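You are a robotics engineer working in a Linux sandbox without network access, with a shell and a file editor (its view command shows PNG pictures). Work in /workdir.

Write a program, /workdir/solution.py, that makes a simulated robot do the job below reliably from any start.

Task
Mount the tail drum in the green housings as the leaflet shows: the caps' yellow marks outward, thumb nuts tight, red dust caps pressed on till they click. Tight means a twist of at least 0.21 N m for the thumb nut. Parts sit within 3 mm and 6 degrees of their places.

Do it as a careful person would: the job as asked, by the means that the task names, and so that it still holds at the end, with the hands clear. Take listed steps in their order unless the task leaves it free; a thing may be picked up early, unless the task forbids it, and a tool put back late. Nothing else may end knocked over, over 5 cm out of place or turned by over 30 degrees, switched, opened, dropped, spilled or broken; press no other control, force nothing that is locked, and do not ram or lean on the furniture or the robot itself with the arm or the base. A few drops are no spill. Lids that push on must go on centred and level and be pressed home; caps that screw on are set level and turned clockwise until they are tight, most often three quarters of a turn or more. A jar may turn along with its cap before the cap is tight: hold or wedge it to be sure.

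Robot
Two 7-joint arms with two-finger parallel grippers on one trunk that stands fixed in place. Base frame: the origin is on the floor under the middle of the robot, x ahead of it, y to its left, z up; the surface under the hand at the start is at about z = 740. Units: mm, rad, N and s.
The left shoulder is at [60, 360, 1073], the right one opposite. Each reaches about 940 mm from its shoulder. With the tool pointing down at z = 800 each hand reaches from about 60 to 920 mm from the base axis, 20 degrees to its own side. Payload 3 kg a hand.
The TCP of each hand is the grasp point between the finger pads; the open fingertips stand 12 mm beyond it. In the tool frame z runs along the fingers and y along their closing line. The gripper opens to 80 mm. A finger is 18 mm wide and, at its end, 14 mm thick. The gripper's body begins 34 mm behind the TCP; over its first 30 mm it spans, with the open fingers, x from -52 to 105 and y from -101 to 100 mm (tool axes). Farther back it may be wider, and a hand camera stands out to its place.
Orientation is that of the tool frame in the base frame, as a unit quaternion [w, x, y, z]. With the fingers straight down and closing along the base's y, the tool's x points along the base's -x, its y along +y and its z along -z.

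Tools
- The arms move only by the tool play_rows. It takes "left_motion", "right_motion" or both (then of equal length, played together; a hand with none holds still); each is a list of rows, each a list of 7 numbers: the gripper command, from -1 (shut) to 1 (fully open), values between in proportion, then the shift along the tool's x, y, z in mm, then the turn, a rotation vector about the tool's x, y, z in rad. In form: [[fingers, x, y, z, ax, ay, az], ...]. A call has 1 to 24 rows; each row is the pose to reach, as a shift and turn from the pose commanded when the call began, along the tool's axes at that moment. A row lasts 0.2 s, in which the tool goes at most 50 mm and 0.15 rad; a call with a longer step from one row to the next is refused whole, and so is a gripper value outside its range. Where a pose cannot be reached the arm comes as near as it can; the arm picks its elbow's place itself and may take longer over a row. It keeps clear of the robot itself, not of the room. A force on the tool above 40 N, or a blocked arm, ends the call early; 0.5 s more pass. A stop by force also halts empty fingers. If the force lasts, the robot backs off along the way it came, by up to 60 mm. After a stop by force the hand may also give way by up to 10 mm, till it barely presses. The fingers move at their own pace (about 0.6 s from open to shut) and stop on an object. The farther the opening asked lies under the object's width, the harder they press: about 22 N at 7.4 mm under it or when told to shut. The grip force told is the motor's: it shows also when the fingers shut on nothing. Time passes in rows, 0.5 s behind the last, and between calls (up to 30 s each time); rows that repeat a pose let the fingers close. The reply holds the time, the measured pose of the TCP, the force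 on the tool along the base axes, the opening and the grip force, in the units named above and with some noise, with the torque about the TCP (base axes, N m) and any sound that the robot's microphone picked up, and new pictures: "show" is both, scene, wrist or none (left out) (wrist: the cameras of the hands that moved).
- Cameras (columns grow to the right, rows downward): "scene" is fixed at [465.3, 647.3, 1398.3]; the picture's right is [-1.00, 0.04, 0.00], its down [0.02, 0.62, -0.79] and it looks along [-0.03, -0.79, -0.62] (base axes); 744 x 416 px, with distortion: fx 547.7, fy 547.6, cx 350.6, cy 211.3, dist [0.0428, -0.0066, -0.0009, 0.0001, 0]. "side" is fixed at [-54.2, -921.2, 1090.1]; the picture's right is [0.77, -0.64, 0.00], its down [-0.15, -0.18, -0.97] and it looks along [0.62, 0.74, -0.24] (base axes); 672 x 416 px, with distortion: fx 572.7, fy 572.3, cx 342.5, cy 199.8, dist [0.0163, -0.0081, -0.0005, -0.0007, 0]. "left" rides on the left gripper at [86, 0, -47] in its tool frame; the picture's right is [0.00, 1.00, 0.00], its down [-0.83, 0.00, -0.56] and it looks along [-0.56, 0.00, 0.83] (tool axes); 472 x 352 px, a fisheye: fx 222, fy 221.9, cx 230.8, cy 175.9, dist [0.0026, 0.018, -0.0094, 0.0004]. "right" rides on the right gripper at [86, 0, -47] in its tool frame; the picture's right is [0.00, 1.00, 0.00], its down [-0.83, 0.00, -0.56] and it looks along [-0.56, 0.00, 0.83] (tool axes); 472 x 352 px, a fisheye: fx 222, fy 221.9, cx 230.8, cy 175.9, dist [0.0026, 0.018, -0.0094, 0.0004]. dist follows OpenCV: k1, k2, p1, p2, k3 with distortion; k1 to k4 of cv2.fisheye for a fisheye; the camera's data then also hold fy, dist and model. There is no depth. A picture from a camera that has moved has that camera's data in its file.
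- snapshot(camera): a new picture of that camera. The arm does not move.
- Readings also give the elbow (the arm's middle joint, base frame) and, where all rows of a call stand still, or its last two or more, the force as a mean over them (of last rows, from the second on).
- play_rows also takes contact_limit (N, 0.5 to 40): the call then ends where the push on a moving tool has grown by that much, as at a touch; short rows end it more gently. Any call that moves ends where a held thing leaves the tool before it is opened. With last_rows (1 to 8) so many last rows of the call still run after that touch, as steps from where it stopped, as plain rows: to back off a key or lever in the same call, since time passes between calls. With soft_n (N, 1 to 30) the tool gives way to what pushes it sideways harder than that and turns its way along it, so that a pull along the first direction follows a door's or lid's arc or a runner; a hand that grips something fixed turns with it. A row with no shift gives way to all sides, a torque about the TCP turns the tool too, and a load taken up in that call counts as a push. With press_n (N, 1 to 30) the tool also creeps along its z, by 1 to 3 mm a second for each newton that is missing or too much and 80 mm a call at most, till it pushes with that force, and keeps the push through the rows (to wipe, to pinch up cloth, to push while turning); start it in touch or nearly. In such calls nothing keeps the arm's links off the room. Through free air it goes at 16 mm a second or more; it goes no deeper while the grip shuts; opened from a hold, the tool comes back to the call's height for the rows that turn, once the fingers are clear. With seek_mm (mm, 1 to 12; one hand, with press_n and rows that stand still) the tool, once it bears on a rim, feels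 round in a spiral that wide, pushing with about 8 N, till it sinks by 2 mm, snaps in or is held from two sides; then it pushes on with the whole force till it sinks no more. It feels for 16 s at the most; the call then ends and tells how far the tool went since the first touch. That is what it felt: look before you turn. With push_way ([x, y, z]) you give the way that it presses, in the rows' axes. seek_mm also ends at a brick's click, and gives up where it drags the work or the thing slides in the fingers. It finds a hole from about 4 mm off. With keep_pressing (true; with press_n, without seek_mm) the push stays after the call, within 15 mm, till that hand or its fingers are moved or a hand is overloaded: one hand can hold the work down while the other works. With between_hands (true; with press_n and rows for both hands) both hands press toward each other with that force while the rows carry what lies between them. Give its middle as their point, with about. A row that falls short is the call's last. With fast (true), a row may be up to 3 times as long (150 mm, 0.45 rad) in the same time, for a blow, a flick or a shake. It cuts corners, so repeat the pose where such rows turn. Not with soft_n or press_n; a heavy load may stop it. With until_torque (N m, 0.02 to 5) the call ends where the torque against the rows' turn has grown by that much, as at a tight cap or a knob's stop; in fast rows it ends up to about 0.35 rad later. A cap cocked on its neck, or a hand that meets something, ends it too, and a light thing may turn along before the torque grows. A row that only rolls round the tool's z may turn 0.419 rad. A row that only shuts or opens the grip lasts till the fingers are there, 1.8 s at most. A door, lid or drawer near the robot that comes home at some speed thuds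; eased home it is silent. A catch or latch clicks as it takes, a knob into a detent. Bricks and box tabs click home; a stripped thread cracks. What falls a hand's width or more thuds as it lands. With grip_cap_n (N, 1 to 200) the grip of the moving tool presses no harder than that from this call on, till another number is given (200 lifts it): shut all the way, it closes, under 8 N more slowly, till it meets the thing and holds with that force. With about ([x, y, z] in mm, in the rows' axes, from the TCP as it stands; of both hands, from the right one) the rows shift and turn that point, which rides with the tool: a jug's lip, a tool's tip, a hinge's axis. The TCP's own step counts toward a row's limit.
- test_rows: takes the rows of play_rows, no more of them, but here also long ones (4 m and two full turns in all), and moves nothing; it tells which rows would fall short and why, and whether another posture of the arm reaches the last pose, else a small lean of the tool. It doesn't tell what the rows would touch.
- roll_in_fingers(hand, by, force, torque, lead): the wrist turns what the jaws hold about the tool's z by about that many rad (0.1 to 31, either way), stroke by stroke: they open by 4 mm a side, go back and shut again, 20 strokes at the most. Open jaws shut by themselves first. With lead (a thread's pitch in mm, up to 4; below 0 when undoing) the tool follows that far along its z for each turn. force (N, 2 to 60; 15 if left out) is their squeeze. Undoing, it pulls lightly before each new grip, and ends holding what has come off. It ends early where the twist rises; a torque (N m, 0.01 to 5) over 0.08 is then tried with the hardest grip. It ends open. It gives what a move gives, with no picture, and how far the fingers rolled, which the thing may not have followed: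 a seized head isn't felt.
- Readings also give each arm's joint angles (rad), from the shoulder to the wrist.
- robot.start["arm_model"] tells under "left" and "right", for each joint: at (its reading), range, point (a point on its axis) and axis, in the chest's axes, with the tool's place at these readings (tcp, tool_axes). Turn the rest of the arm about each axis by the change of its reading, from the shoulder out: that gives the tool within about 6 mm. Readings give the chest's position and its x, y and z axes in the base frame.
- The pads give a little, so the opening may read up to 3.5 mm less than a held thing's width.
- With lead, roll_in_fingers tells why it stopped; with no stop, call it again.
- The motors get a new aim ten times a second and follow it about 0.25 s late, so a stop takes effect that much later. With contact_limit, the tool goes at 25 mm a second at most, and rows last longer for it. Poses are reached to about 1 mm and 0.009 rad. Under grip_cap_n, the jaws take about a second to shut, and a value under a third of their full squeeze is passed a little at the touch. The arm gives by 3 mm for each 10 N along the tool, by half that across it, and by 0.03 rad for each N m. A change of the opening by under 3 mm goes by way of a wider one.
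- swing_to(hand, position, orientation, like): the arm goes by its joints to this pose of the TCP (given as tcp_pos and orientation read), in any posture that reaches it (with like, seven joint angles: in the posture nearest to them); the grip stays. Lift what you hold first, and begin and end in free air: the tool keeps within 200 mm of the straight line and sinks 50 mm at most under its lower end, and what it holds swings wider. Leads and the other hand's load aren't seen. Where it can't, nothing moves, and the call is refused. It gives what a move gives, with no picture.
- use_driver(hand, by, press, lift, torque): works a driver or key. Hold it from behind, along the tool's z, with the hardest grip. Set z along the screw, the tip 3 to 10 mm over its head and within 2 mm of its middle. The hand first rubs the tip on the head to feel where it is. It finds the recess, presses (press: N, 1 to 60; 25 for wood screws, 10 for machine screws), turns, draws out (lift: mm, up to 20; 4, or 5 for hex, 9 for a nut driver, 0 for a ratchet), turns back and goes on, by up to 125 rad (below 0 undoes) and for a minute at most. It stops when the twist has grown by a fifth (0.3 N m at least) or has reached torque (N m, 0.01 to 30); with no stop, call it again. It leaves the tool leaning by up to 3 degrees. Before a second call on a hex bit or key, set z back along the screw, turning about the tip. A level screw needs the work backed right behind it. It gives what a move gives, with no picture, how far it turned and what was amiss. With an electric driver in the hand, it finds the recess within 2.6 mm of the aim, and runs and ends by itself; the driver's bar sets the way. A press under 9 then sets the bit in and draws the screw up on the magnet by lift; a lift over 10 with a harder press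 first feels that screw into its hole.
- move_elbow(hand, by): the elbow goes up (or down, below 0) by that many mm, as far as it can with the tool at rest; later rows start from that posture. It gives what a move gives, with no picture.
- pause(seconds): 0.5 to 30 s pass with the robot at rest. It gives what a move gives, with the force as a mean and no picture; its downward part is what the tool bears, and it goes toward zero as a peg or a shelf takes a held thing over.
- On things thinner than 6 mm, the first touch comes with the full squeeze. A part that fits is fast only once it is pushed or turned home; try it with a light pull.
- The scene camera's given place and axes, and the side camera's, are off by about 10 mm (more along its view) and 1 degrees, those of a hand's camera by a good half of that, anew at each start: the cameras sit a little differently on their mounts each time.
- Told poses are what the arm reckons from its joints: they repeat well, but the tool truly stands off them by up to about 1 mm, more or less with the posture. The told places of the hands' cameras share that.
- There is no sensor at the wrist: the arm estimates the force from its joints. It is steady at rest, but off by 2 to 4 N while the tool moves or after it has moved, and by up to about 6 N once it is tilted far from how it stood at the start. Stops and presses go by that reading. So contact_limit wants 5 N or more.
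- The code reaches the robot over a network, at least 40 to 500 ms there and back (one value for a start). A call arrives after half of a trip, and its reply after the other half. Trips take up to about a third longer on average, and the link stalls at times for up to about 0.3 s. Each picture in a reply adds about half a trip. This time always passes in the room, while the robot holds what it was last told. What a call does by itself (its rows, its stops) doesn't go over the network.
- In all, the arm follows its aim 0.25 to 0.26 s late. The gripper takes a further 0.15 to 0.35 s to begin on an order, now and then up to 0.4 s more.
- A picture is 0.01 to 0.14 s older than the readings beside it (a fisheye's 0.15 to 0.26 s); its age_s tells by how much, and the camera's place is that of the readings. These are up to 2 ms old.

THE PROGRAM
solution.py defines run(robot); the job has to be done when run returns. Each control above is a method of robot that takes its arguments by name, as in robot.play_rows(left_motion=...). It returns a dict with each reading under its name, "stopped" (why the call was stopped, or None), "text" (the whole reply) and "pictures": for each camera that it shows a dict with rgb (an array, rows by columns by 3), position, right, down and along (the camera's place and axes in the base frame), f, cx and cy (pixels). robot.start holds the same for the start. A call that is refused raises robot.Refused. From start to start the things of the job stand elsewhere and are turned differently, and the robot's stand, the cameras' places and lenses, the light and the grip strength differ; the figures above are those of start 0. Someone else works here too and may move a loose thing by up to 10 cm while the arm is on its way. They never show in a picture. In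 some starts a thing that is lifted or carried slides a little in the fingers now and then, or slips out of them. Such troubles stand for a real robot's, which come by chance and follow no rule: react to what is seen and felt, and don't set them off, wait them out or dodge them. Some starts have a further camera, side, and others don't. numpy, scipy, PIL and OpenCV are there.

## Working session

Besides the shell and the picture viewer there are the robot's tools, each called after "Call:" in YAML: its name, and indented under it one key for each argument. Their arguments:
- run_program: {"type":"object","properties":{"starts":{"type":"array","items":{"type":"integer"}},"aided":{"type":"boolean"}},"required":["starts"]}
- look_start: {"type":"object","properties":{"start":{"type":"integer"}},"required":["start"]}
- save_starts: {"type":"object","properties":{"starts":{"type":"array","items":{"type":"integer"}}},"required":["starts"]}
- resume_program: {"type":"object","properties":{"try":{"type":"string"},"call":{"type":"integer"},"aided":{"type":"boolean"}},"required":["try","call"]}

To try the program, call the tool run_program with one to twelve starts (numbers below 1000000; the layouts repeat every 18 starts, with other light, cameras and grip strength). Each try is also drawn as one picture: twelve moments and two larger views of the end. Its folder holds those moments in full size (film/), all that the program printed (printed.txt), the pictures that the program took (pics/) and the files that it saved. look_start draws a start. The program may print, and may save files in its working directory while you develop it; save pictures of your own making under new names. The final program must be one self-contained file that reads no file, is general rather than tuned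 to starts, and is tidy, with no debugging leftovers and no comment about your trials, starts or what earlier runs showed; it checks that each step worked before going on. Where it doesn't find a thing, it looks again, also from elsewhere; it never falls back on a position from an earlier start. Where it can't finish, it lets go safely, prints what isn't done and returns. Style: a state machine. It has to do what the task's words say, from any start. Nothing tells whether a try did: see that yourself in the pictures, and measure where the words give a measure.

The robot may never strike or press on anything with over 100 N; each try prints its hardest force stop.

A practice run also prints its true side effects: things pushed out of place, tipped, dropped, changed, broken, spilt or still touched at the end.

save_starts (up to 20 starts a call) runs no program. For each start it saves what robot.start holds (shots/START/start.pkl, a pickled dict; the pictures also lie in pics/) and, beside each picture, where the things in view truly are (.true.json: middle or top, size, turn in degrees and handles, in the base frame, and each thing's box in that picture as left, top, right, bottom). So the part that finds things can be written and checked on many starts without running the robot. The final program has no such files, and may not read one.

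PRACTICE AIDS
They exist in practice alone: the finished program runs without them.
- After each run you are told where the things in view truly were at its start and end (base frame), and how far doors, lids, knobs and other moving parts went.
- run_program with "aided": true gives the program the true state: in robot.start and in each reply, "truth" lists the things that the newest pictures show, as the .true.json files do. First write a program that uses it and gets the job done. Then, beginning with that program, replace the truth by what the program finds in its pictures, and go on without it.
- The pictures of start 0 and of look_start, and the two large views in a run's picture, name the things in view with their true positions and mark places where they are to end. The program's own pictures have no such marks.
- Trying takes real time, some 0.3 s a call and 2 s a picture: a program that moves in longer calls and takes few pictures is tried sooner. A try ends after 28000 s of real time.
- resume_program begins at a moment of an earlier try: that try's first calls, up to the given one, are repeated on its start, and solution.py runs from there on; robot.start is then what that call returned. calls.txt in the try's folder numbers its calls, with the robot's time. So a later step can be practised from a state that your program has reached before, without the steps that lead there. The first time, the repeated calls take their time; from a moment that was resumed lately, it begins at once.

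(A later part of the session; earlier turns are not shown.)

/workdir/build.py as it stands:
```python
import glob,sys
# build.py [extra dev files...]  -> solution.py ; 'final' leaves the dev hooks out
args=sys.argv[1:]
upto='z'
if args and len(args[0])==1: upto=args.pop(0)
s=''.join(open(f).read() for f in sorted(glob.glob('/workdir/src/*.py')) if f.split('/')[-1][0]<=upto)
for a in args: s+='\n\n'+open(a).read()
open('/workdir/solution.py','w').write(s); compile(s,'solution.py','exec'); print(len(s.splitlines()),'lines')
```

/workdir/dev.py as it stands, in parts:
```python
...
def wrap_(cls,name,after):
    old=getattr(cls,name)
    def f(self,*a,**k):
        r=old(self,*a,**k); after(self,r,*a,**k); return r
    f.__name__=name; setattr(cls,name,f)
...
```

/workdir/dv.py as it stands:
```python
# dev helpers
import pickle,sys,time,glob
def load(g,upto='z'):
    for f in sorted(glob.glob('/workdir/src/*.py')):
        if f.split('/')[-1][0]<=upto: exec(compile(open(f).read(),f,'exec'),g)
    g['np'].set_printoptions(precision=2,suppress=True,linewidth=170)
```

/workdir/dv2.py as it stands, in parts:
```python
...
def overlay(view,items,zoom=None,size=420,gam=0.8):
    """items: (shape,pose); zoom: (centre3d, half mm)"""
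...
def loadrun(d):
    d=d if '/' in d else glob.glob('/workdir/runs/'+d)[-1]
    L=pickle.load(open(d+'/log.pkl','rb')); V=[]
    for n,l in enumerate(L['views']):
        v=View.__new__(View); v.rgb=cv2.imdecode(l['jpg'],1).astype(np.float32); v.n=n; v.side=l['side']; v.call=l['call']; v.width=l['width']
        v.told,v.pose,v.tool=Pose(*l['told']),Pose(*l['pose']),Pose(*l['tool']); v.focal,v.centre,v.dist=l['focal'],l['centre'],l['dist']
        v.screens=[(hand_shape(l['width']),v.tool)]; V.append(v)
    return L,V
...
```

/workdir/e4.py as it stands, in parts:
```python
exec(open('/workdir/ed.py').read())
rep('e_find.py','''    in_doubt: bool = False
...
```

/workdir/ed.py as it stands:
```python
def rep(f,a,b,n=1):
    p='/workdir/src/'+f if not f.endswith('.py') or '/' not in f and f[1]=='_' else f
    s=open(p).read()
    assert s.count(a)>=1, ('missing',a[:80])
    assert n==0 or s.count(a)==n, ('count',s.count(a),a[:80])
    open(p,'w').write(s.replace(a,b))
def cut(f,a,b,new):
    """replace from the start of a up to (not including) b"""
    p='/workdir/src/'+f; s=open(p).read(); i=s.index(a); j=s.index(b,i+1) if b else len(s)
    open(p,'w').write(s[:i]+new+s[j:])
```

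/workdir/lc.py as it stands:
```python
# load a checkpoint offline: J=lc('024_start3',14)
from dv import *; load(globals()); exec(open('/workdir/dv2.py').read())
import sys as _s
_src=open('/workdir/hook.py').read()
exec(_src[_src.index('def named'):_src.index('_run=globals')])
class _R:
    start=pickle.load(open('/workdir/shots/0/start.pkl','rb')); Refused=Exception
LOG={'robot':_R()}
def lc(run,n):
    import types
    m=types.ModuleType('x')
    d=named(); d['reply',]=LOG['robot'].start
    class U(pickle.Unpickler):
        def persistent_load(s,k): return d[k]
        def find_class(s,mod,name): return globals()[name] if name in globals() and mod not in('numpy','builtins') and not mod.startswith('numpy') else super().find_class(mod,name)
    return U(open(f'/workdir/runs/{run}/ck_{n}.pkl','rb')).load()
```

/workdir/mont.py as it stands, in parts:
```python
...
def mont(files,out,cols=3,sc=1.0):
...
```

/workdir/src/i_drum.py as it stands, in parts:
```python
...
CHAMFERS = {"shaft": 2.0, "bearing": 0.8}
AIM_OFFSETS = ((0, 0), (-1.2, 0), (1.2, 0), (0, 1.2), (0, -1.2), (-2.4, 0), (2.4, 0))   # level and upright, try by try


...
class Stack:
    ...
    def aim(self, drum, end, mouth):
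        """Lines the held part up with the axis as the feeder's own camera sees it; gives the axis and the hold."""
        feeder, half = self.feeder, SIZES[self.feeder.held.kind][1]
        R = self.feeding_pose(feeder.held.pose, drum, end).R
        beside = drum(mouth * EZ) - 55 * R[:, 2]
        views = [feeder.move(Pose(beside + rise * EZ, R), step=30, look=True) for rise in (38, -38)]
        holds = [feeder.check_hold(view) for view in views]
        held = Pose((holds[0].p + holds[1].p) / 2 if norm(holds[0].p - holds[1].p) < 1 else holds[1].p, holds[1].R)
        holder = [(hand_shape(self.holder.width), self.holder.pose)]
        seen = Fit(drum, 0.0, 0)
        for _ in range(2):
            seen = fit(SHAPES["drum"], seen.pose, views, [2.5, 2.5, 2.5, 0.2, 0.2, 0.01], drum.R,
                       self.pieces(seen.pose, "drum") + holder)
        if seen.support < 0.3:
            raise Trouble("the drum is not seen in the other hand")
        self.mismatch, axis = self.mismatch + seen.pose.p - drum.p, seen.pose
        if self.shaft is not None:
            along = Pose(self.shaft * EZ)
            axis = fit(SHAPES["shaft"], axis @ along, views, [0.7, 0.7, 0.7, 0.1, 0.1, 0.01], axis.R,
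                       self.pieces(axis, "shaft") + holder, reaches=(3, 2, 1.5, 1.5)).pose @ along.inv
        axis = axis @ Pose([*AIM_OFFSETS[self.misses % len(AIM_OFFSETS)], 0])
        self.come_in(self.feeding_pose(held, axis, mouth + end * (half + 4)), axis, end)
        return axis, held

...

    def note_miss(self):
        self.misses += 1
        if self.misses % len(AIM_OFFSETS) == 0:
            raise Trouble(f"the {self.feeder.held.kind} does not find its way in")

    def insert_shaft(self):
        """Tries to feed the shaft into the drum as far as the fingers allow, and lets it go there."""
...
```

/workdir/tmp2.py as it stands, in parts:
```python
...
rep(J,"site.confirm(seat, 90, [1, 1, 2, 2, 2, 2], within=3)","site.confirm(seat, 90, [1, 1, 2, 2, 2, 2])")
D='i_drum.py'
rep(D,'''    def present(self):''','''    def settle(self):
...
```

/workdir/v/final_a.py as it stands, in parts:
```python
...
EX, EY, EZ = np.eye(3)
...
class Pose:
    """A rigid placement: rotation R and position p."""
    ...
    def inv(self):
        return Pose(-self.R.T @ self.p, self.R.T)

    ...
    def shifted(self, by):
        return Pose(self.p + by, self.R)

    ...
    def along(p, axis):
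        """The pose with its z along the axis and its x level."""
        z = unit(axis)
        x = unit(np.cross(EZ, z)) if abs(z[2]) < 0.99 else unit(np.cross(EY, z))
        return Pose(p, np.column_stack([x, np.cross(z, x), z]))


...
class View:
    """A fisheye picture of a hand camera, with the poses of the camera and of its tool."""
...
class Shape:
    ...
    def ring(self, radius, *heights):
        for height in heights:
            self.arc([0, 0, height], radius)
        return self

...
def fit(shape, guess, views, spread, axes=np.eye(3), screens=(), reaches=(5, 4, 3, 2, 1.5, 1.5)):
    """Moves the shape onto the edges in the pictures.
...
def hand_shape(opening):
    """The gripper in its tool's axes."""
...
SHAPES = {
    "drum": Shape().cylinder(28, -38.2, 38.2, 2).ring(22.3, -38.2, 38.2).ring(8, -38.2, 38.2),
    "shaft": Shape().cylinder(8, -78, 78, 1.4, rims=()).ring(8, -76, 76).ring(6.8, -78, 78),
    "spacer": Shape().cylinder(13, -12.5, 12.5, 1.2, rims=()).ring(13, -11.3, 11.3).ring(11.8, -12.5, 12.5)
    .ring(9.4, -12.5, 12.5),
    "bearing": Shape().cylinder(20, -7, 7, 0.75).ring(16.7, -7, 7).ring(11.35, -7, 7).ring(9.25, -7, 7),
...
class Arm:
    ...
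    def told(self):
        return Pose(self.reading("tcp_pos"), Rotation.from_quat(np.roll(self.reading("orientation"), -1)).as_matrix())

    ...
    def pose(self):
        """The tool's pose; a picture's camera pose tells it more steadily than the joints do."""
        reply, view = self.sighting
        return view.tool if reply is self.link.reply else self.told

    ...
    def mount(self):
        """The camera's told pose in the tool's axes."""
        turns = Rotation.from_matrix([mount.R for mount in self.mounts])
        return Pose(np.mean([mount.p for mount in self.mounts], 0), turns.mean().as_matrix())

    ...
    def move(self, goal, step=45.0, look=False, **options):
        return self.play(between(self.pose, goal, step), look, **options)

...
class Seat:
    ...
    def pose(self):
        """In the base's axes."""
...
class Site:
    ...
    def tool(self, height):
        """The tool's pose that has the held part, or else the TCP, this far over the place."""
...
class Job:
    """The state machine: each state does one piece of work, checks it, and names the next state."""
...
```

View /workdir/v/a.png

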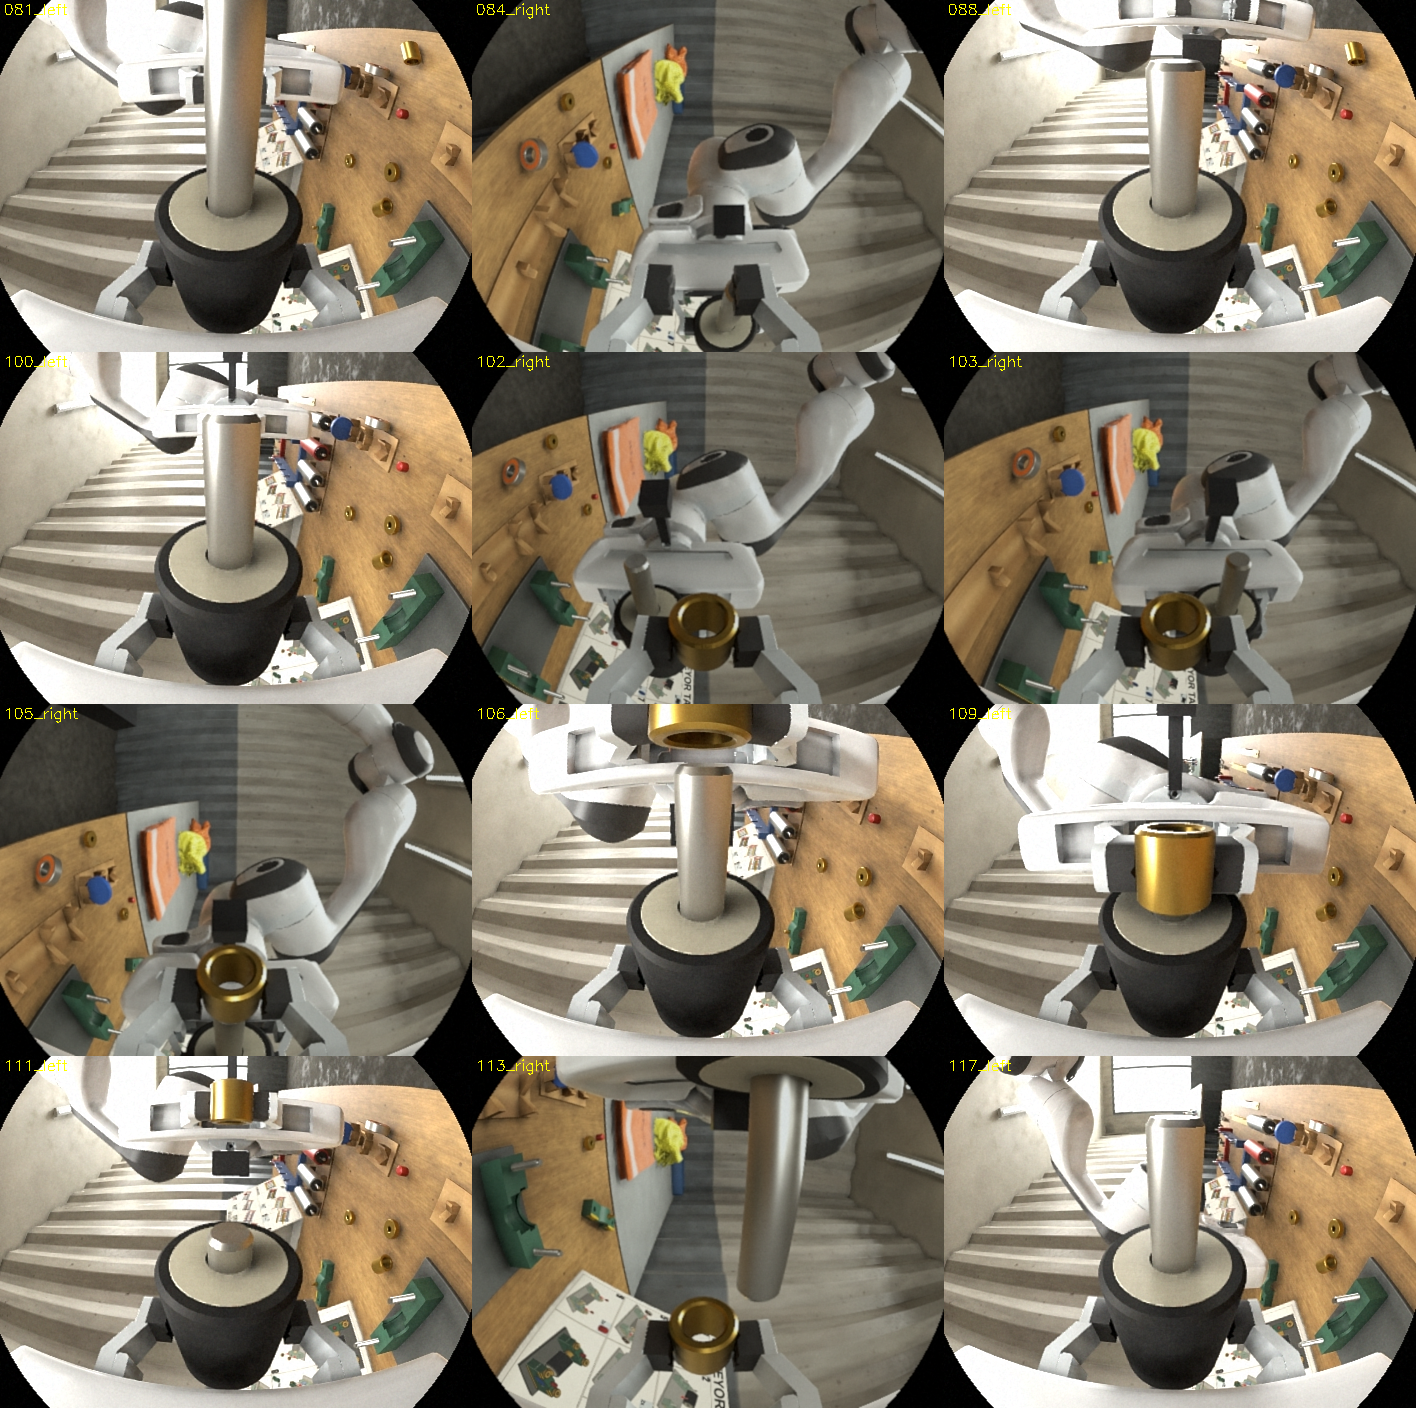

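```bash
cd /workdir; cat > cfg2.py <<'E'
_at=Job.after_trouble
def at(s,state): raise RuntimeError('enough')
Job.after_trouble=at
_due=Job.due
def due(s):
    r=_due(s)
    if r.name=='SEAT': raise RuntimeError('enough')
    return r
Job.due=due
def _aim(s,r,drum,end,mouth):
    T={t['name']:t for t in s.hands.link.reply.get('truth',[])}
    axis,held=r
    print('   AIM axis',axis.p,axis.axis,'drum(holder)',drum.p,'ring',(s.feeder.pose@held).p,'held',held.p,held.axis)
    print('   truth',[(t['name'],t['centre'],t['yaw']) for t in s.hands.link.reply.get('truth',[]) if t['centre'][2]>900])
wrap_(Stack,'aim',_aim)
E
python build.py hook.py dev.py cfg2.py
```

```text
2539 lines
```

Call:
run_program:
  starts: [89]
  aided: true

```text
start 89: the program ran to its end; ended at 347 s after 176 calls; force stops 0; side effects: tail drum is still touched; picture: runs/061_start89/film.png
truly, at the start (base frame, mm): tail drum middle [530.0, 129.0, 786.0], turned -92.0 degrees; drum shaft middle [525.0, -31.0, 768.0], turned -92.0 degrees; brass spacer middle [567.0, 249.0, 753.0], turned 178.0 degrees; ball bearing middle [438.0, 133.0, 760.0], turned 55.0 degrees; end disc middle [499.0, 212.0, 780.0], turned -95.0 degrees; housing cap middle [760.0, 329.0, 763.0], turned -40.0 degrees; brass spacer middle [654.0, -154.0, 753.0], turned -35.0 degrees; ball bearing middle [469.0, -258.0, 760.0], turned 175.0 degrees; end disc middle [498.0, -343.0, 780.0], turned -96.0 degrees; housing cap middle [843.0, -293.0, 763.0], turned -69.0 degrees; dust cap middle [600.0, 382.0, 748.0], turned -75.0 degrees; thumb nut middle [609.0, 329.0, 747.0], turned 98.0 degrees; thumb nut middle [424.0, 254.0, 747.0], turned -149.0 degrees; dust cap middle [517.0, -192.0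, 748.0], turned -31.0 degrees; thumb nut middle [600.0, -170.0, 747.0], turned 14.0 degrees; thumb nut middle [653.0, -292.0, 747.0], turned 132.0 degrees
truly, at the end (base frame, mm): tail drum middle [547.0, -6.0, 984.0], turned -1.0 degrees; drum shaft middle [545.0, -6.0, 983.0], turned 179.0 degrees; brass spacer middle [496.0, -6.0, 983.0], turned 179.0 degrees; ball bearing middle [476.0, -6.0, 983.0], turned -1.0 degrees; end disc middle [499.0, 212.0, 780.0], turned -95.0 degrees; housing cap middle [760.0, 329.0, 763.0], turned -40.0 degrees; brass spacer middle [603.0, -7.0, 982.0], turned 180.0 degrees; ball bearing middle [623.0, -7.0, 982.0], turned -179.0 degrees; end disc middle [498.0, -343.0, 780.0], turned -96.0 degrees; housing cap middle [843.0, -293.0, 763.0], turned -69.0 degrees; dust cap middle [600.0, 382.0, 748.0], turned -75.0 degrees; thumb nut middle [609.0, 329.0, 747.0], turned 98.0 degrees; thumb nut middle [424.0, 254.0, 747.0], turned -149.0 degrees; dust cap middle [517.0, -192.0, 748.0], turned -31.0 degrees; thumb nut middle [600.0, -170.0, 747.0], turned 14.0 degrees; thumb nut middle [653.0, -292.0, 747.0], turned 132.0 degrees
```

```bash
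cd /workdir; grep -v '^ *$' runs/061_start89/printed.txt | cut -c1-260 | head -120; for r in 060 061; do python - <<E
import json,glob
print('$r')
for f in sorted(glob.glob('/workdir/runs/${r}_start89/pics/*.json'))[:3]: print(f, list(json.load(open(f)).keys()))
E
done
```

```text
STATE SURVEY t0 call 0 j [[0.3, -0.1, 0.1], [0.1, -0.0, 0.1]]
calib [array([  1.67,  -0.58, -10.92]), array([-1.1 , -3.07,  7.85])]
stock [658.17  20.   784.17] drum(526,129,786)0.56 shaft(522,-31,768)0.52 spacer(566,248,752)0.70 spacer(651,-153,753)0.47 bearing(436,132,759)0.52 bearing(468,-255,764)0.47 disc(498,211,779)0.69 disc(498,-343,779)0.65 cap(759,328,740)0.59 cap(841,-291,740)0.4
STATE DRUM t40 call 14 j [[0.1, 0.1, 0.3], [-0.1, -0.0, 0.2]]
AGAIN spacer [566.52 248.44 752.98] -> (array([644.24, 260.54, 753.05]), array([1.  , 0.04, 0.  ]), 0.64)
pick left spacer cost 1.9 False [644.24 260.54 753.05] moved [77.72 12.09  0.07] merit 0.64 w 34.2 None t78
pick left spacer cost 0.1 True [644.28 260.94 753.02] moved [ 0.04  0.4  -0.02] merit 0.56 w 25.4 [0.14 0.   3.  ] t91
   hold v31 spacer  [0.14 0.   3.  ] firm [ 0.07  0.3  -0.2 ] free [ 0.81  0.21 -0.66] ax [ 0.01 -0.    0.01] 0.61
   [35 t103] play_rows stopped in row 3 (left hand): TOUCH []
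FERRY put down spacer [ 434.56 -200.26  753.7 ]
pick left drum cost 1.0 True [529.74 128.42 786.43] moved [ 3.7  -0.8   0.14] merit 0.64 w 55.4 [0.38 0.   5.61] t120
   [48 t127] swing_to  []
   SWING left [548.5  -0.1 984.9] [-0.185, 0.428, 0.552, 2.192, 1.738, 1.213, -1.058]
STATE SHAFT t127 call 49 j [[-0.2, 0.4, 0.6], [-0.2, -0.6, -0.1]]
pick right shaft cost 1.1 True [523.74 -30.69 767.97] moved [ 0.83  1.01 -0.11] merit 0.52 w 15.5 [-0.93  0.    1.87] t141
   hold v38 shaft  [-0.93  0.    1.87] firm [0.01 0.33 0.07] free [-0.01  0.37 -0.05] ax [ 0.   -0.08  0.4 ] 0.63
   hold v39 shaft  [-0.93  0.    1.87] firm [ 0.05  0.43 -0.1 ] free [ 0.03  0.45 -0.15] ax [ 0.   -0.09  0.43] 0.70
   aim mismatch [-0.85  1.41  1.1 ]
   AIM axis [546.19  -5.55 986.54] [ 1.   -0.01 -0.  ] drum(holder) [547.04  -6.97 985.43] ring [425.4   -4.81 986.45] held [-0.9   0.38  1.86] [ 1. -0.  0.]
   truth [('tail drum', [547.0, -7.0, 986.0], 0.0), ('drum shaft', [427.0, -5.0, 986.0], 179.0)]
STATE RINGS t166 call 68 j [[-0.2, 0.4, 0.6], [-0.4, 0.2, 0.5]]
   near v43 0.25 shaft -8.0
pick right spacer cost 1.0 True [ 434.18 -203.61  753.67] moved [-0.38 -3.35 -0.04] merit 0.57 w 25.2 [-1.05  0.    7.35] t188
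   hold v47 spacer  [-1.05  0.    7.35] firm [0.06 0.35 0.25] free [-0.06  0.4   0.34] ax [ 0.    0.01 -0.02] 0.70
   hold v48 spacer  [-1.05  0.    7.35] firm [0.18 0.4  0.2 ] free [0.28 0.5  0.22] ax [-0.    0.01  0.03] 0.68
   aim mismatch [-1.41  0.77  1.22]
   AIM axis [546.02  -5.33 984.95] [ 1.   -0.01  0.  ] drum(holder) [546.36  -4.74 985.47] ring [442.99  -4.03 985.32] held [-0.93  0.38  7.57] [-1.    0.   -0.01]
   truth [('tail drum', [547.0, -6.0, 985.0], 0.0), ('drum shaft', [540.0, -6.0, 984.0], 180.0), ('brass spacer', [445.0, -4.0, 985.0], -180.0)]
   tip v51 True 0.80@-6
   rings {('spacer', -1): -51.1}
STATE RINGS t209 call 94 j [[-0.2, 0.4, 0.6], [-0.4, 0.2, 0.5]]
   near v52 0.0 shaft -7.8
pick right spacer cost 1.4 True [ 652.42 -153.75  753.1 ] moved [ 1.14 -0.39  0.02] merit 0.59 w 24.8 [1.27 0.   1.4 ] t227
   hold v56 spacer  [1.27 0.   1.4 ] firm [-0.05  0.46 -0.02] free [-0.13  0.48  0.01] ax [ 0.    0.   -0.05] 0.71
   hold v57 spacer  [1.27 0.   1.4 ] firm [-0.11  0.5   0.07] free [-0.22  0.55  0.14] ax [-0.    0.01  0.16] 0.70
   aim mismatch [-1.91  0.94  0.84]
   AIM axis [545.67  -5.38 985.03] [ 1.   -0.01 -0.01] drum(holder) [546.03  -5.69 985.72] ring [632.43  -5.51 985.17] held [1.19 0.48 1.42] [-1.  0.  0.]
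   truth [('tail drum', [547.0, -6.0, 985.0], -1.0), ('drum shaft', [539.0, -6.0, 984.0], 179.0), ('brass spacer', [496.0, -5.0, 984.0], 179.0), ('brass spacer', [634.0, -6.0, 984.0], 180.0)]
   tip v60 True 0.91@-6
   rings {('spacer', -1): -51.1, ('spacer', 1): 51.9}
STATE RINGS t251 call 117 j [[-0.2, 0.4, 0.6], [-0.4, 0.5, 0.6]]
   near v61 0.0 shaft -7.8
pick right bearing cost 0.1 True [436.28 133.26 760.1 ] moved [-0.64  0.9   0.12] merit 0.50 w 39.2 [1.1  0.   0.75] t268
   hold v65 bearing  [1.1  0.   0.75] firm [ 0.03  0.54 -1.09] free [ 0.29  0.55 -1.26] ax [ 0.   -0.01  0.27] 0.72
   hold v66 bearing  [1.1  0.   0.75] firm [-0.01  0.58 -1.07] free [ 0.19  0.57 -1.19] ax [ 0.  -0.   0.3] 0.73
   aim mismatch [-1.93 -0.03  1.63]
   AIM axis [545.01  -6.14 984.7 ] [ 1.   -0.01  0.  ] drum(holder) [544.78  -5.5  984.15] ring [448.39  -5.46 984.84] held [ 1.11  0.56 -0.33] [-1. -0.  0.]
   truth [('tail drum', [547.0, -6.0, 984.0], -1.0), ('drum shaft', [540.0, -6.0, 984.0], 179.0), ('brass spacer', [496.0, -6.0, 984.0], 179.0), ('ball bearing', [450.0, -6.0, 984.0], -1.0), ('brass spacer', [599.0, -7.0, 983.0], 179.0)]
   tip v69 True 0.73@-5
   rings {('spacer', -1): -51.1, ('spacer', 1): 51.9, ('bearing', -1): -73.8}
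STATE RINGS t290 call 138 j [[-0.2, 0.4, 0.6], [-0.1, 0.1, 0.2]]
   near v72 0.0 shaft 0.8
pick right bearing cost 1.5 True [ 465.85 -257.85  763.89] moved [-2.27 -1.94 -0.13] merit 0.39 w 39.1 [0.07 0.   6.  ] t310
   hold v76 bearing SLID [0.07 0.   6.  ] firm [-0.32  0.52  2.65] free [-1.59  0.54  3.54] ax [ 0.02 -0.01 -1.87] 0.70
   hold v77 bearing  [-0.25  0.52  8.65] firm [-0.36  0.05  0.21] free [-1.37  0.06  0.96] ax [-0.    0.    0.13] 0.69
   aim mismatch [-1.5   1.03  0.74]
   AIM axis [544.56  -4.71 984.18] [ 1.   -0.01 -0.  ] drum(holder) [545.51  -6.8  985.17] ring [634.58  -4.99 984.75] held [-0.43  0.54  8.76] [-1.   -0.   -0.03]
   truth [('tail drum', [547.0, -6.0, 984.0], -1.0), ('drum shaft', [546.0, -6.0, 983.0], 179.0), ('brass spacer', [496.0, -6.0, 983.0], 179.0), ('ball bearing', [477.0, -6.0, 983.0], -1.0), ('brass spacer', [605.0, -7.0, 983.0], 179.0), ('ball bearing', [637.
   tip v80 False 0.46@13
MISS bearing 1
   rings {('spacer', -1): -51.1, ('spacer', 1): 51.9, ('bearing', -1): -70.2}
STATE RINGS t326 call 161 j [[-0.2, 0.4, 0.6], [-0.1, 0.5, 0.3]]
   near v83 -0.25 shaft 0.8
   hold v84 bearing  [-0.25  0.52  8.65] firm [-0.33  0.03  0.23] free [-1.21  0.04  0.89] ax [-0.   -0.    0.15] 0.69
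   hold v85 bearing  [-0.25  0.52  8.65] firm [-0.33  0.06  0.27] free [-1.27  0.04  0.95] ax [-0.01  0.    0.18] 0.69
   aim mismatch [-1.24  1.21  0.57]
   AIM axis [544.43  -4.94 982.68] [ 1.   -0.01 -0.  ] drum(holder) [545.55  -6.03 984.55] ring [634.08  -4.91 982.26] held [-0.58  0.56  8.9 ] [-1.   -0.   -0.03]
   truth [('tail drum', [547.0, -6.0, 984.0], -1.0), ('drum shaft', [545.0, -6.0, 983.0], 179.0), ('brass spacer', [496.0, -6.0, 983.0], 179.0), ('ball bearing', [476.0, -6.0, 983.0], -1.0), ('brass spacer', [605.0, -7.0, 983.0], 179.0), ('ball bearing', [637.
   tip v88 True 0.89@12
   rings {('spacer', -1): -51.1, ('spacer', 1): 51.9, ('bearing', -1): -70.5, ('bearing', 1): 76.3}
Traceback (most recent call last):
  File "solution.py", line 2460, in run
    try: globals().get('main',_run)(LOG['robot'])
         ~~~~~~~~~~~~~~~~~~~~~~~~~~^^^^^^^^^^^^^^
  File "solution.py", line 2517, in main
    else: Job(robot).run()
          ~~~~~~~~~~~~~~^^
  File "solution.py", line 2502, in job_run
    try: state=self.states[state]() or self.due()
                                       ~~~~~~~~^^
  File "solution.py", line 2531, in due
    if r.name=='SEAT': raise RuntimeError('enough')
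                       ^^^^^^^^^^^^^^^^^^^^^^^^^^^^
RuntimeError: enough
060
/workdir/runs/060_start89/pics/000_left.json ['position', 'right', 'down', 'along', 'f', 'cx', 'cy', 'fy', 'dist', 'model', 'age_s']
/workdir/runs/060_start89/pics/000_right.json ['position', 'right', 'down', 'along', 'f', 'cx', 'cy', 'fy', 'dist', 'model', 'age_s']
/workdir/runs/060_start89/pics/000_scene.json ['position', 'right', 'down', 'along', 'f', 'cx', 'cy', 'fy', 'dist', 'model', 'age_s']
061
/workdir/runs/061_start89/pics/000_left.json ['position', 'right', 'down', 'along', 'f', 'cx', 'cy', 'fy', 'dist', 'model', 'age_s']
/workdir/runs/061_start89/pics/000_right.json ['position', 'right', 'down', 'along', 'f', 'cx', 'cy', 'fy', 'dist', 'model', 'age_s']
/workdir/runs/061_start89/pics/000_scene.json ['position', 'right', 'down', 'along', 'f', 'cx', 'cy', 'fy', 'dist', 'model', 'age_s']
```

```bash
cd /workdir; cat > t10.py <<'E'
exec(open('/workdir/lc.py').read())
import json
H,J,st=lc('061_start89',68)
def pic(run,name):
    d=json.load(open(f'/workdir/runs/{run}/pics/{name}.json')); d['rgb']=cv2.imread(f'/workdir/runs/{run}/pics/{name}.png')[:,:,::-1]
    arm=H.arms[name.endswith('right')]; v=View(d); v.pose,v.tool=v.told@arm.camera_error,v.told@arm.mount.inv; v.screens=[(hand_shape(25 if arm.sign<0 else 55),v.tool)]; return v
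if __name__=='__main__':
    R='060_start89'; ims=[]
    a,b=pic(R,'091_right'),pic(R,'093_right')
    f=max((fit(SHAPES['spacer'],Pose.along(b.tool(EZ*z),b.tool.R[:,0]),[a,b],[3,3,3,1,1,3]) for z in (0,4,8)),key=lambda f:f.support); print('lying',f.pose.p,f.pose.axis,f.support,'in tool',(b.tool.inv@f.pose).p,b.tool.p,b.tool.axis)
    ims+=[overlay(v,[(SHAPES['spacer'],f.pose)],(f.pose.p,45),400) for v in (a,b)]
    for rn,ln in (('105_right','106_left'),('121_right','122_left'),('137_right','138_left')):
        r,l=pic(R,rn),pic(R,ln)
        for vs in ([r],[r,l]):
            f=max((fit(SHAPES['spacer'],r.tool@Pose.along([x,0,z],EX),vs,[3,3,3,1,3,1]) for z in (0,4,8,12) for x in (-4,0,4)),key=lambda f:f.support); h=r.tool.inv@f.pose
            print(rn,len(vs),'ring',f.pose.p,'held',h.p,h.axis,'%.2f'%f.support)
        d=fit(SHAPES['drum'],l.tool@Pose.along([0,0,5.6],EX),[l,pic(R,'102_right'),pic(R,'103_right')],[3,3,3,1,1,1]); print('  drum',d.pose.p,d.pose.axis,d.support)
        ax=d.pose.axis*np.sign(d.pose.axis[0]); off=f.pose.p-d.pose.p; print('  off axis',off-off@ax*ax)
        if rn=='105_right': ims+=[overlay(v,[(SHAPES['spacer'],f.pose)],(f.pose.p,45),400) for v in (r,l)]
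    mont(ims,'v/a.png',4)
E
python t10.py
```

```text
lying [ 432.03 -194.9   752.5 ] [-0.82 -0.58 -0.  ] 0.41822239060659583 in tool [-1.22  0.6   7.31] [ 431.45 -196.12  759.81] [-0. -0. -1.]
105_right 1 ring [440.52  -6.94 986.55] held [1.82 0.46 6.83] [ 1.   -0.02  0.  ] 0.72
105_right 2 ring [442.15  -5.61 986.37] held [-0.06  0.29  7.78] [1.   0.02 0.02] 0.48
  drum [548.12  -6.68 984.8 ] [-1.  0. -0.] 0.35196554004375247
  off axis [-0.    0.65  1.86]
121_right 1 ring [439.79  -7.14 984.8 ] held [1.92 0.48 6.83] [ 1.   -0.01  0.  ] 0.72
121_right 2 ring [441.01  -6.23 984.79] held [0.52 0.47 7.44] [ 1.   -0.01  0.01] 0.47
  drum [547.99  -6.77 984.79] [-1.  0. -0.] 0.34905776442463265
  off axis [-0.    0.11  0.33]
137_right 1 ring [440.36  -7.05 987.27] held [1.89 0.47 6.84] [ 1.   -0.01  0.  ] 0.72
137_right 2 ring [442.13  -6.03 986.81] held [-0.05  0.    7.46] [1.   0.02 0.02] 0.47
  drum [547.97  -6.72 984.77] [-1.  0. -0.] 0.34978618965821023
  off axis [-0.01  0.36  2.32]
```

View /workdir/v/a.png

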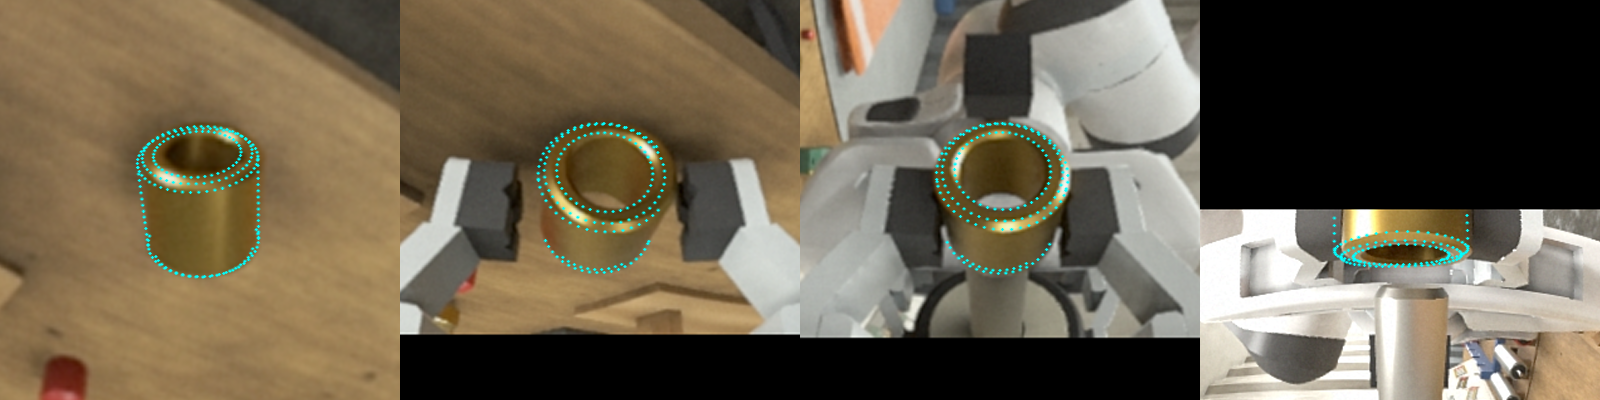

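```bash
cd /workdir; python - <<'E'
import glob,re,collections
C=collections.Counter(); tot=0
for d in sorted(glob.glob('runs/0[2-5]*')):
    t=open(d+'/printed.txt').read()
    tot+=len(re.findall(r'tip v\d+ True',t))
    m=[(k,int(n)) for k,n in re.findall(r'MISS (\w+) (\d+)',t)]
    ends=[a for a,b in zip(m,m[1:]+[(0,0)]) if b[1]!=a[1]+1]
    if ends: print(d[5:],ends)
    C.update(ends)
print(tot,sorted(C.items()))
E
grep -h "hold v.* \(spacer\|bearing\)" runs/05[29]*/printed.txt | python -c "
import sys,re,numpy as np
R=[]
for l in sys.stdin:
    v=[np.array(x.split(),float) for x in re.findall(r'\[([^\]]*)\]',l)]
    R.append([*v[1],*v[2],'SLID' in l,'spacer' in l])
R=np.array(R); np.set_printoptions(precision=2,suppress=True)
for s in (1,0):
    r=R[(R[:,7]==s)&(R[:,6]==0)]; print(len(r),'mean',r.mean(0)[:6],'sd',r.std(0)[:6]); print(np.percentile(r[:,3]-r[:,0],[0,2,10,50,90,98,100]),np.percentile(r[:,5]-r[:,2],[0,2,10,50,90,98,100]))
"
```

```text
021_start3 [('bearing', 1)]
021_start5 [('bearing', 1)]
024_start15 [('bearing', 1)]
024_start3 [('bearing', 5)]
024_start6 [('shaft', 1), ('bearing', 6), ('bearing', 13), ('bearing', 20), ('bearing', 27), ('bearing', 34)]
026_start35 [('bearing', 1)]
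027_start41 [('bearing', 1)]
027_start45 [('spacer', 1), ('bearing', 1), ('bearing', 1)]
048_start55 [('bearing', 3)]
052_start70 [('spacer', 1)]
058_start67 [('bearing', 1)]
059_start84 [('bearing', 1), ('bearing', 1)]
059_start87 [('bearing', 1)]
222 [(('bearing', 1), 11), (('bearing', 3), 1), (('bearing', 5), 1), (('bearing', 6), 1), (('bearing', 13), 1), (('bearing', 20), 1), (('bearing', 27), 1), (('bearing', 34), 1), (('shaft', 1), 1), (('spacer', 1), 2)]
125 mean [ 0.05  0.28  0.04  0.11  0.31 -0.  ] sd [0.22 0.39 0.22 0.5  0.41 0.39]
[-0.94 -0.7  -0.33  0.07  0.45  0.75  1.11] [-0.83 -0.63 -0.28 -0.05  0.22  0.44  0.78]
105 mean [ 0.12  0.35  0.02  0.22  0.36 -0.05] sd [0.22 0.42 0.26 0.37 0.43 0.33]
[-0.57 -0.39 -0.11  0.09  0.32  0.43  0.84] [-0.83 -0.32 -0.22 -0.07  0.06  0.17  0.49]
```

```bash
cd /workdir; cat > t11.py <<'E'
exec(open('/workdir/lc.py').read())
import re
out=[]
for d in sorted(glob.glob('runs/05[29]_*')+glob.glob('runs/046_*')):
    t=open(d+'/printed.txt').read(); L,V=loadrun(d)
    for n,ok in re.findall(r'tip v(\d+) (True|False)',t):
        n=int(n); l,r=V[n-1],V[n-2]
        if l.side!='left' or r.side!='right': continue
        N=[x for x in L['notes'] if x[1]==[n-3] and x[0] in('spacer','bearing')]; S=[x for x in L['notes'] if x[1]==[n-4,n-3] and x[0]=='shaft']
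        if not N or not S: continue
        kind=N[-1][0]; ring=r.tool@V[n-3].tool.inv@Pose(*N[-1][3]); sh=Pose(*S[-1][3])
        if ring.p[0]>sh.p[0]: continue
        a=max((fit(SHAPES[kind],ring.shifted([0,0,z]),[l],[1.5,1.5,2,.3,.3,.3]) for z in(-1.5,0,1.5)),key=lambda f:f.support)
        s=max((fit(SHAPES['shaft'],sh.shifted([0,0,z]),[l],[1.5,1.5,2,.3,.3,.3],screens=[(SHAPES['drum'],sh@Pose([0,0,8]))]) for z in(-1.5,0,1.5)),key=lambda f:f.support)
        o=s.pose.inv(a.pose.p); off=a.pose.p-s.pose([0,0,o[2]]); out.append((off[2],off[1],kind=='bearing'))
        print(d[-7:],kind,ok,off[1:],'%.2f %.2f'%(a.support,s.support))
out=np.array(out); print(np.median(out,0),out.mean(0),out.std(0))
E
python t11.py | awk 'NR%1==0' | tail -70
```

```text
start54 spacer True [-0.66  1.5 ] 0.83 0.60
start54 bearing True [1.56 3.97] 0.55 0.49
start55 spacer True [5.14 1.37] 0.49 0.65
start56 spacer True [1.48 0.93] 0.00 0.72
start56 bearing True [2.79 1.  ] 0.00 0.49
start57 spacer True [0.97 0.54] 0.75 0.67
start57 bearing True [ 1.39 -0.12] 0.66 0.53
start57 bearing True [-0.19  1.56] 0.03 0.20
start59 spacer True [-1.05  3.15] 0.62 0.63
start59 bearing True [-3.18  5.47] 0.50 0.37
start61 spacer True [1.45 0.81] 0.66 0.50
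start61 bearing True [0.11 1.32] 0.53 0.32
start62 spacer True [1.06 1.07] 0.64 0.66
start62 bearing True [1.2  0.86] 0.52 0.54
start63 spacer True [1.1  0.08] 0.82 0.53
start63 bearing True [1.96 0.42] 0.48 0.44
start64 spacer True [0.43 0.44] 0.33 0.47
start64 bearing True [1.28 0.84] 0.43 0.38
start65 spacer True [0.67 0.73] 0.80 0.62
start65 bearing True [0.83 0.47] 0.70 0.50
start66 spacer True [-0.91  0.9 ] 0.67 0.60
start66 bearing True [-1.93  1.92] 0.49 0.42
start68 spacer True [0.7 1.4] 0.46 0.49
start68 bearing True [-0.86  1.27] 0.57 0.32
start69 spacer True [-0.31  0.34] 0.63 0.58
start69 bearing True [-0.09  0.41] 0.70 0.41
start70 spacer False [3.93 1.26] 0.37 0.52
start70 spacer True [ 0.43 -0.51] 0.39 0.54
start70 bearing True [-0.4   0.46] 0.64 0.35
start71 spacer True [-0.38  1.8 ] 0.33 0.70
start71 bearing True [0.23 1.16] 0.60 0.42
start72 spacer True [1.92 1.1 ] 0.83 0.51
start72 bearing True [2.   0.65] 0.62 0.34
start73 spacer True [5.57 3.46] 0.33 0.44
start73 bearing True [1.03 0.89] 0.35 0.49
start74 spacer True [1.44 1.15] 0.86 0.69
start74 bearing True [0.75 1.75] 0.81 0.48
start75 spacer True [-0.91  1.55] 0.74 0.52
start75 bearing True [-0.72  2.08] 0.59 0.44
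start75 bearing True [0.04 1.38] 0.01 0.19
start76 spacer True [1.95 1.99] 0.79 0.44
start76 bearing True [1.5  0.87] 0.53 0.26
start77 spacer True [2.49 4.45] 0.28 0.48
start77 bearing True [3.12 3.56] 0.34 0.49
start78 spacer True [1.71 0.67] 0.73 0.71
start78 bearing True [2.51 0.02] 0.36 0.55
start79 spacer True [-0.89  1.84] 0.57 0.69
start79 bearing True [-1.58  1.83] 0.15 0.42
start81 spacer True [ 5.38 -0.1 ] 0.34 0.54
start81 bearing True [ 1.8  -0.93] 0.39 0.39
start82 spacer True [-3.55  0.99] 0.42 0.29
start82 bearing True [-0.68  5.21] 0.43 0.41
start83 spacer True [1.36 0.9 ] 0.36 0.65
start83 bearing True [-1.16  1.93] 0.33 0.54
start84 spacer True [0.71 2.88] 0.29 0.34
start84 bearing False [3.6  0.72] 0.57 0.48
start84 bearing True [ 2.32 -1.9 ] 0.54 0.20
start85 spacer True [0.97 1.68] 0.39 0.72
start85 bearing True [-1.49  0.36] 0.34 0.54
start86 spacer True [2.21 1.71] 0.31 0.48
start86 spacer True [-0.09  2.8 ] 0.06 0.14
start86 bearing True [0.93 1.  ] 0.53 0.39
start87 spacer True [ 1.69 -0.67] 0.72 0.60
start87 bearing False [ 3.18 -0.05] 0.67 0.48
start87 bearing True [ 2.07 -0.75] 0.50 0.43
[1.   0.97 1.  ] [1.26 0.92 0.51] [1.33 1.77 0.5 ]
```

```bash
cd /workdir; sed -n 118,165p runs/060_start97/calls.txt | awk '{printf "%s:%s:%s ",$1,$2,substr($4,1,4)}'; echo; ls runs/060_start97/pics | grep png | sed -n 50,90p | tr '\n' ' '; grep -h "TROUBLE.*slipped" runs/0[2-5]*/printed.txt | sed 's/ t[0-9]* call.*//' | sort | uniq -c | sort -rn
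```

```text
118:293.6:play 119:295.8:play 120:298.7:play 121:300.6:play 122:301.2:snap 123:303.6:play 124:304.0:snap 125:305.9:play 126:307.8:play 127:308.2:snap 128:308.9:test 129:314.7:play 130:316.2:play 131:317.5:play 132:321.4:play 133:323.8:play 134:325.4:play 135:325.8:test 136:331.5:play 137:333.3:play 138:333.6:snap 139:336.2:play 140:338.2:play 141:341.2:play 142:343.1:play 143:343.7:snap 144:345.8:play 145:346.1:snap 146:348.0:play 147:349.9:play 148:350.3:snap 149:352.9:play 150:354.7:play 151:356.5:play 152:358.3:play 153:358.7:snap 154:363.4:play 155:363.8:test 156:369.5:play 157:372.9:play 158:374.4:play 159:378.2:play 160:380.8:play 161:382.4:play 162:382.8:test 163:385.2:play 164:387.1:play 165:387.5:test 
113_right.png 119_left.png 120_right.png 121_right.png 124_right.png 125_left.png 127_left.png 130_left.png 135_right.png 137_right.png 145_left.png 146_right.png 148_right.png 150_right.png 151_left.png 153_left.png 156_left.png 160_right.png 162_right.png 169_left.png 170_right.png 171_right.png 173_right.png 174_left.png 176_left.png 180_left.png 182_right.png 185_left.png 190_right.png 192_right.png 201_right.png 202_right.png 203_right.png 204_right.png 205_left.png 206_right.png 207_right.png 208_right.png 210_right.png 211_left.png 212_right.png       8 TROUBLE While fitting and tightening the thumb nuts: the nut slipped out of the fingers.
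      5 TROUBLE While taking up the drum: the drum slipped out of the fingers.
      4 TROUBLE While taking up the drum: the spacer slipped out of the fingers.
      4 TROUBLE While putting on the spacers and bearings: the spacer slipped out of the fingers.
      4 TROUBLE While fitting the caps: the cap slipped out of the fingers.
      2 TROUBLE While putting on the spacers and bearings: the bearing slipped out of the fingers.
      1 TROUBLE While taking up the drum: the bearing slipped out of the fingers.
      1 TROUBLE While fitting the end discs: the disc slipped out of the fingers.
```

View /workdir/runs/060_start97/film.png

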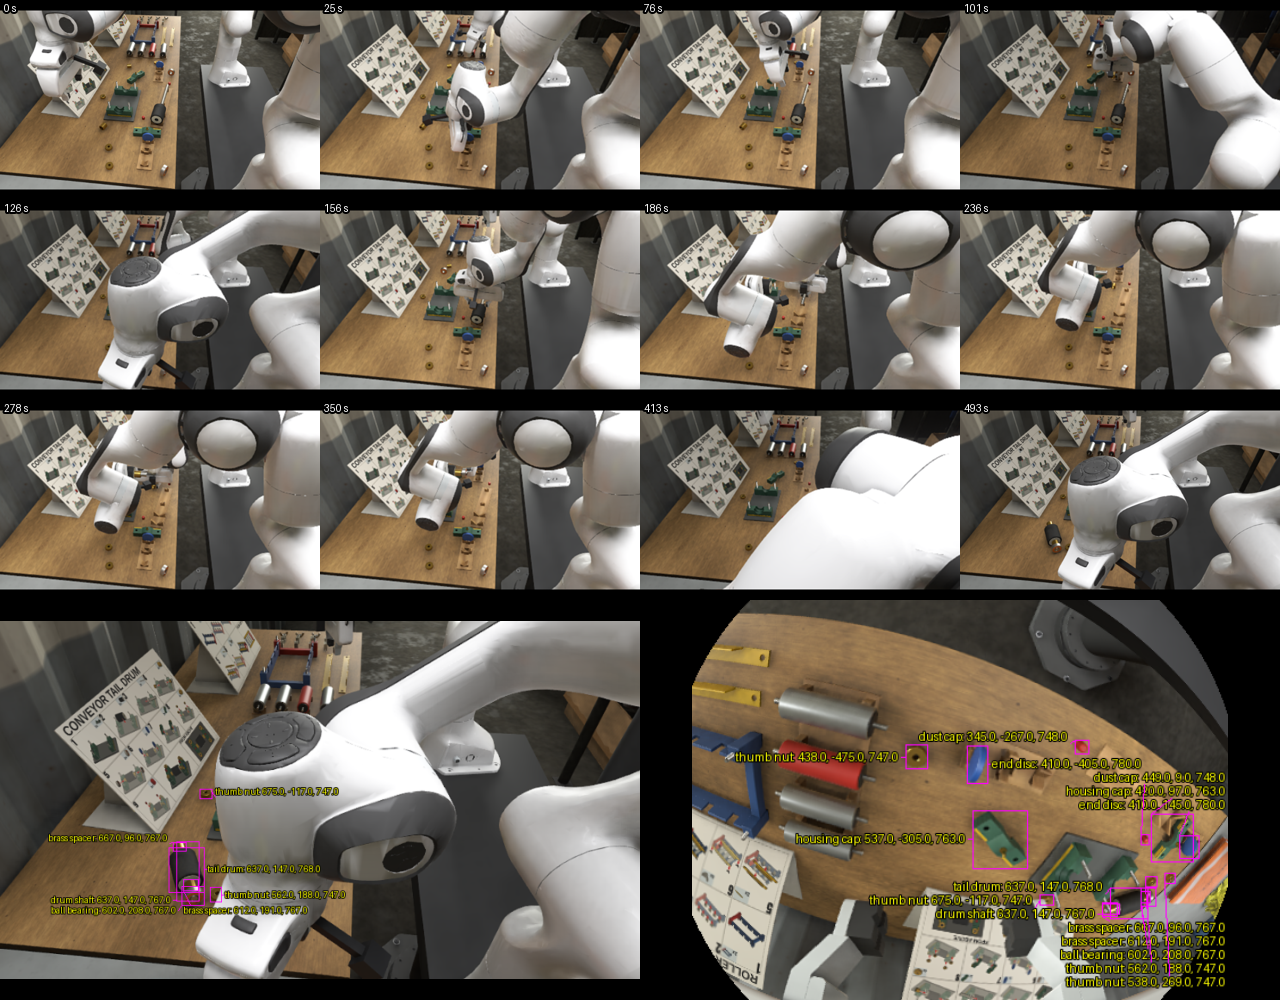

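```bash
cd /workdir; cat > e.py <<'E'
exec(open('/workdir/ed.py').read())
rep('i_drum.py','''AIM_OFFSETS = ((0, 0), (-1.2, 0), (1.2, 0), (0, 1.2), (0, -1.2), (-2.4, 0), (2.4, 0))   # level and upright, try by try
''','''# Where to aim beside and over the axis, try by try; how deep a part sits in the fingers is the least certain.
AIM_OFFSETS = ((0, 0), (0, -1.2), (-1.5, -0.5), (1.5, -0.5), (-3, -0.5), (3, -0.5), (0, 1.2))
''')
rep('i_drum.py','''        axis = axis @ Pose([*AIM_OFFSETS[self.misses % len(AIM_OFFSETS)], 0])
''','''        beside, over = AIM_OFFSETS[self.misses]
        axis = axis.shifted(beside * np.cross(EZ, axis.axis) + over * EZ)
''')
rep('i_drum.py','''        beside = drum(mouth * EZ) - 55 * R[:, 2]
        views = [feeder.move(Pose(beside + rise * EZ, R), step=30, look=True) for rise in (38, -38)]
''','''        lookout = drum(mouth * EZ) - 55 * R[:, 2]
        views = [feeder.move(Pose(lookout + rise * EZ, R), step=30, look=True) for rise in (38, -38)]
''')
rep('i_drum.py','''    def note_miss(self):
        self.misses += 1
        if self.misses % len(AIM_OFFSETS) == 0:
            raise''','''    def note_miss(self):
        """Goes on to the next aim; after the last one the part has to be set down and taken anew."""
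        self.misses = (self.misses + 1) % len(AIM_OFFSETS)
        if not self.misses:
            self.feeder.ready_to_mount = False
            raise''')
E
python e.py; grep -n "misses" src/*.py; sed -n '/def fetch/,/raise/p' src/h_hands.py; tail -n 45 runs/060_start89/calls.txt | awk '{printf "%s:%s:%s ",$1,$2,substr($4,1,4)}'
```

```text
src/g_bench.py:209:    def misses(self, arm, tool):
src/g_bench.py:239:                           + self.misses(grasp.arm, grasp.tool) + 0.7 * arms.index(grasp.arm))
src/i_drum.py:25:    The shaft slides freely in the drum, so a ring that misses it pushes it along without any force being felt.
src/i_drum.py:34:        self.end_on, self.misses = False, 0
src/i_drum.py:144:        beside, over = AIM_OFFSETS[self.misses]
src/i_drum.py:156:        self.misses = (self.misses + 1) % len(AIM_OFFSETS)
src/i_drum.py:157:        if not self.misses:
src/i_drum.py:169:        self.shaft, self.misses = reached, 0
src/i_drum.py:225:        self.misses = 0
    def fetch(self, kind, takers, suits=lambda part: True):
        """Has one of these arms take a part of this kind as it has to be mounted, and gives that arm."""
        for _ in range(12):
            for arm in self.arms:
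                if arm.held and wrong_side_up(arm.held):
                    self.hand_over(arm)
            for arm in self.arms:
                if arm.holds(kind) and arm in takers and arm.ready_to_mount:
                    return arm
                if arm.held and not arm.bears_drum:
                    self.put_down(arm, takers[0])
            self.pick(self.best_grasp(kind, list(filter(suits, self.bench.lying(kind))), takers))
        raise Trouble(f"no {kind} could be taken")
683:1245.9:snap 684:1248.8:play 685:1250.4:play 686:1253.3:play 687:1255.1:play 688:1255.2:snap 689:1257.8:play 690:1259.5:play 691:1262.0:play 692:1263.7:play 693:1263.9:snap 694:1266.8:play 695:1266.9:snap 696:1269.8:play 697:1270.0:test 698:1271.6:play 699:1271.8:snap 700:1274.9:play 701:1276.6:play 702:1279.5:play 703:1281.1:play 704:1281.2:snap 705:1283.8:play 706:1285.4:play 707:1286.5:play 708:1288.2:play 709:1288.3:snap 710:1291.5:play 711:1293.2:play 712:1294.9:play 713:1295.0:test 714:1298.5:play 715:1298.6:test 716:1302.2:play 717:1304.5:swin 718:1304.6:test 719:1308.6:play 720:1310.2:play 721:1311.5:play 722:1312.9:play 723:1314.5:play 724:1314.7:test 725:1317.5:play 726:1317.6:test 727:1318.4:play 
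```

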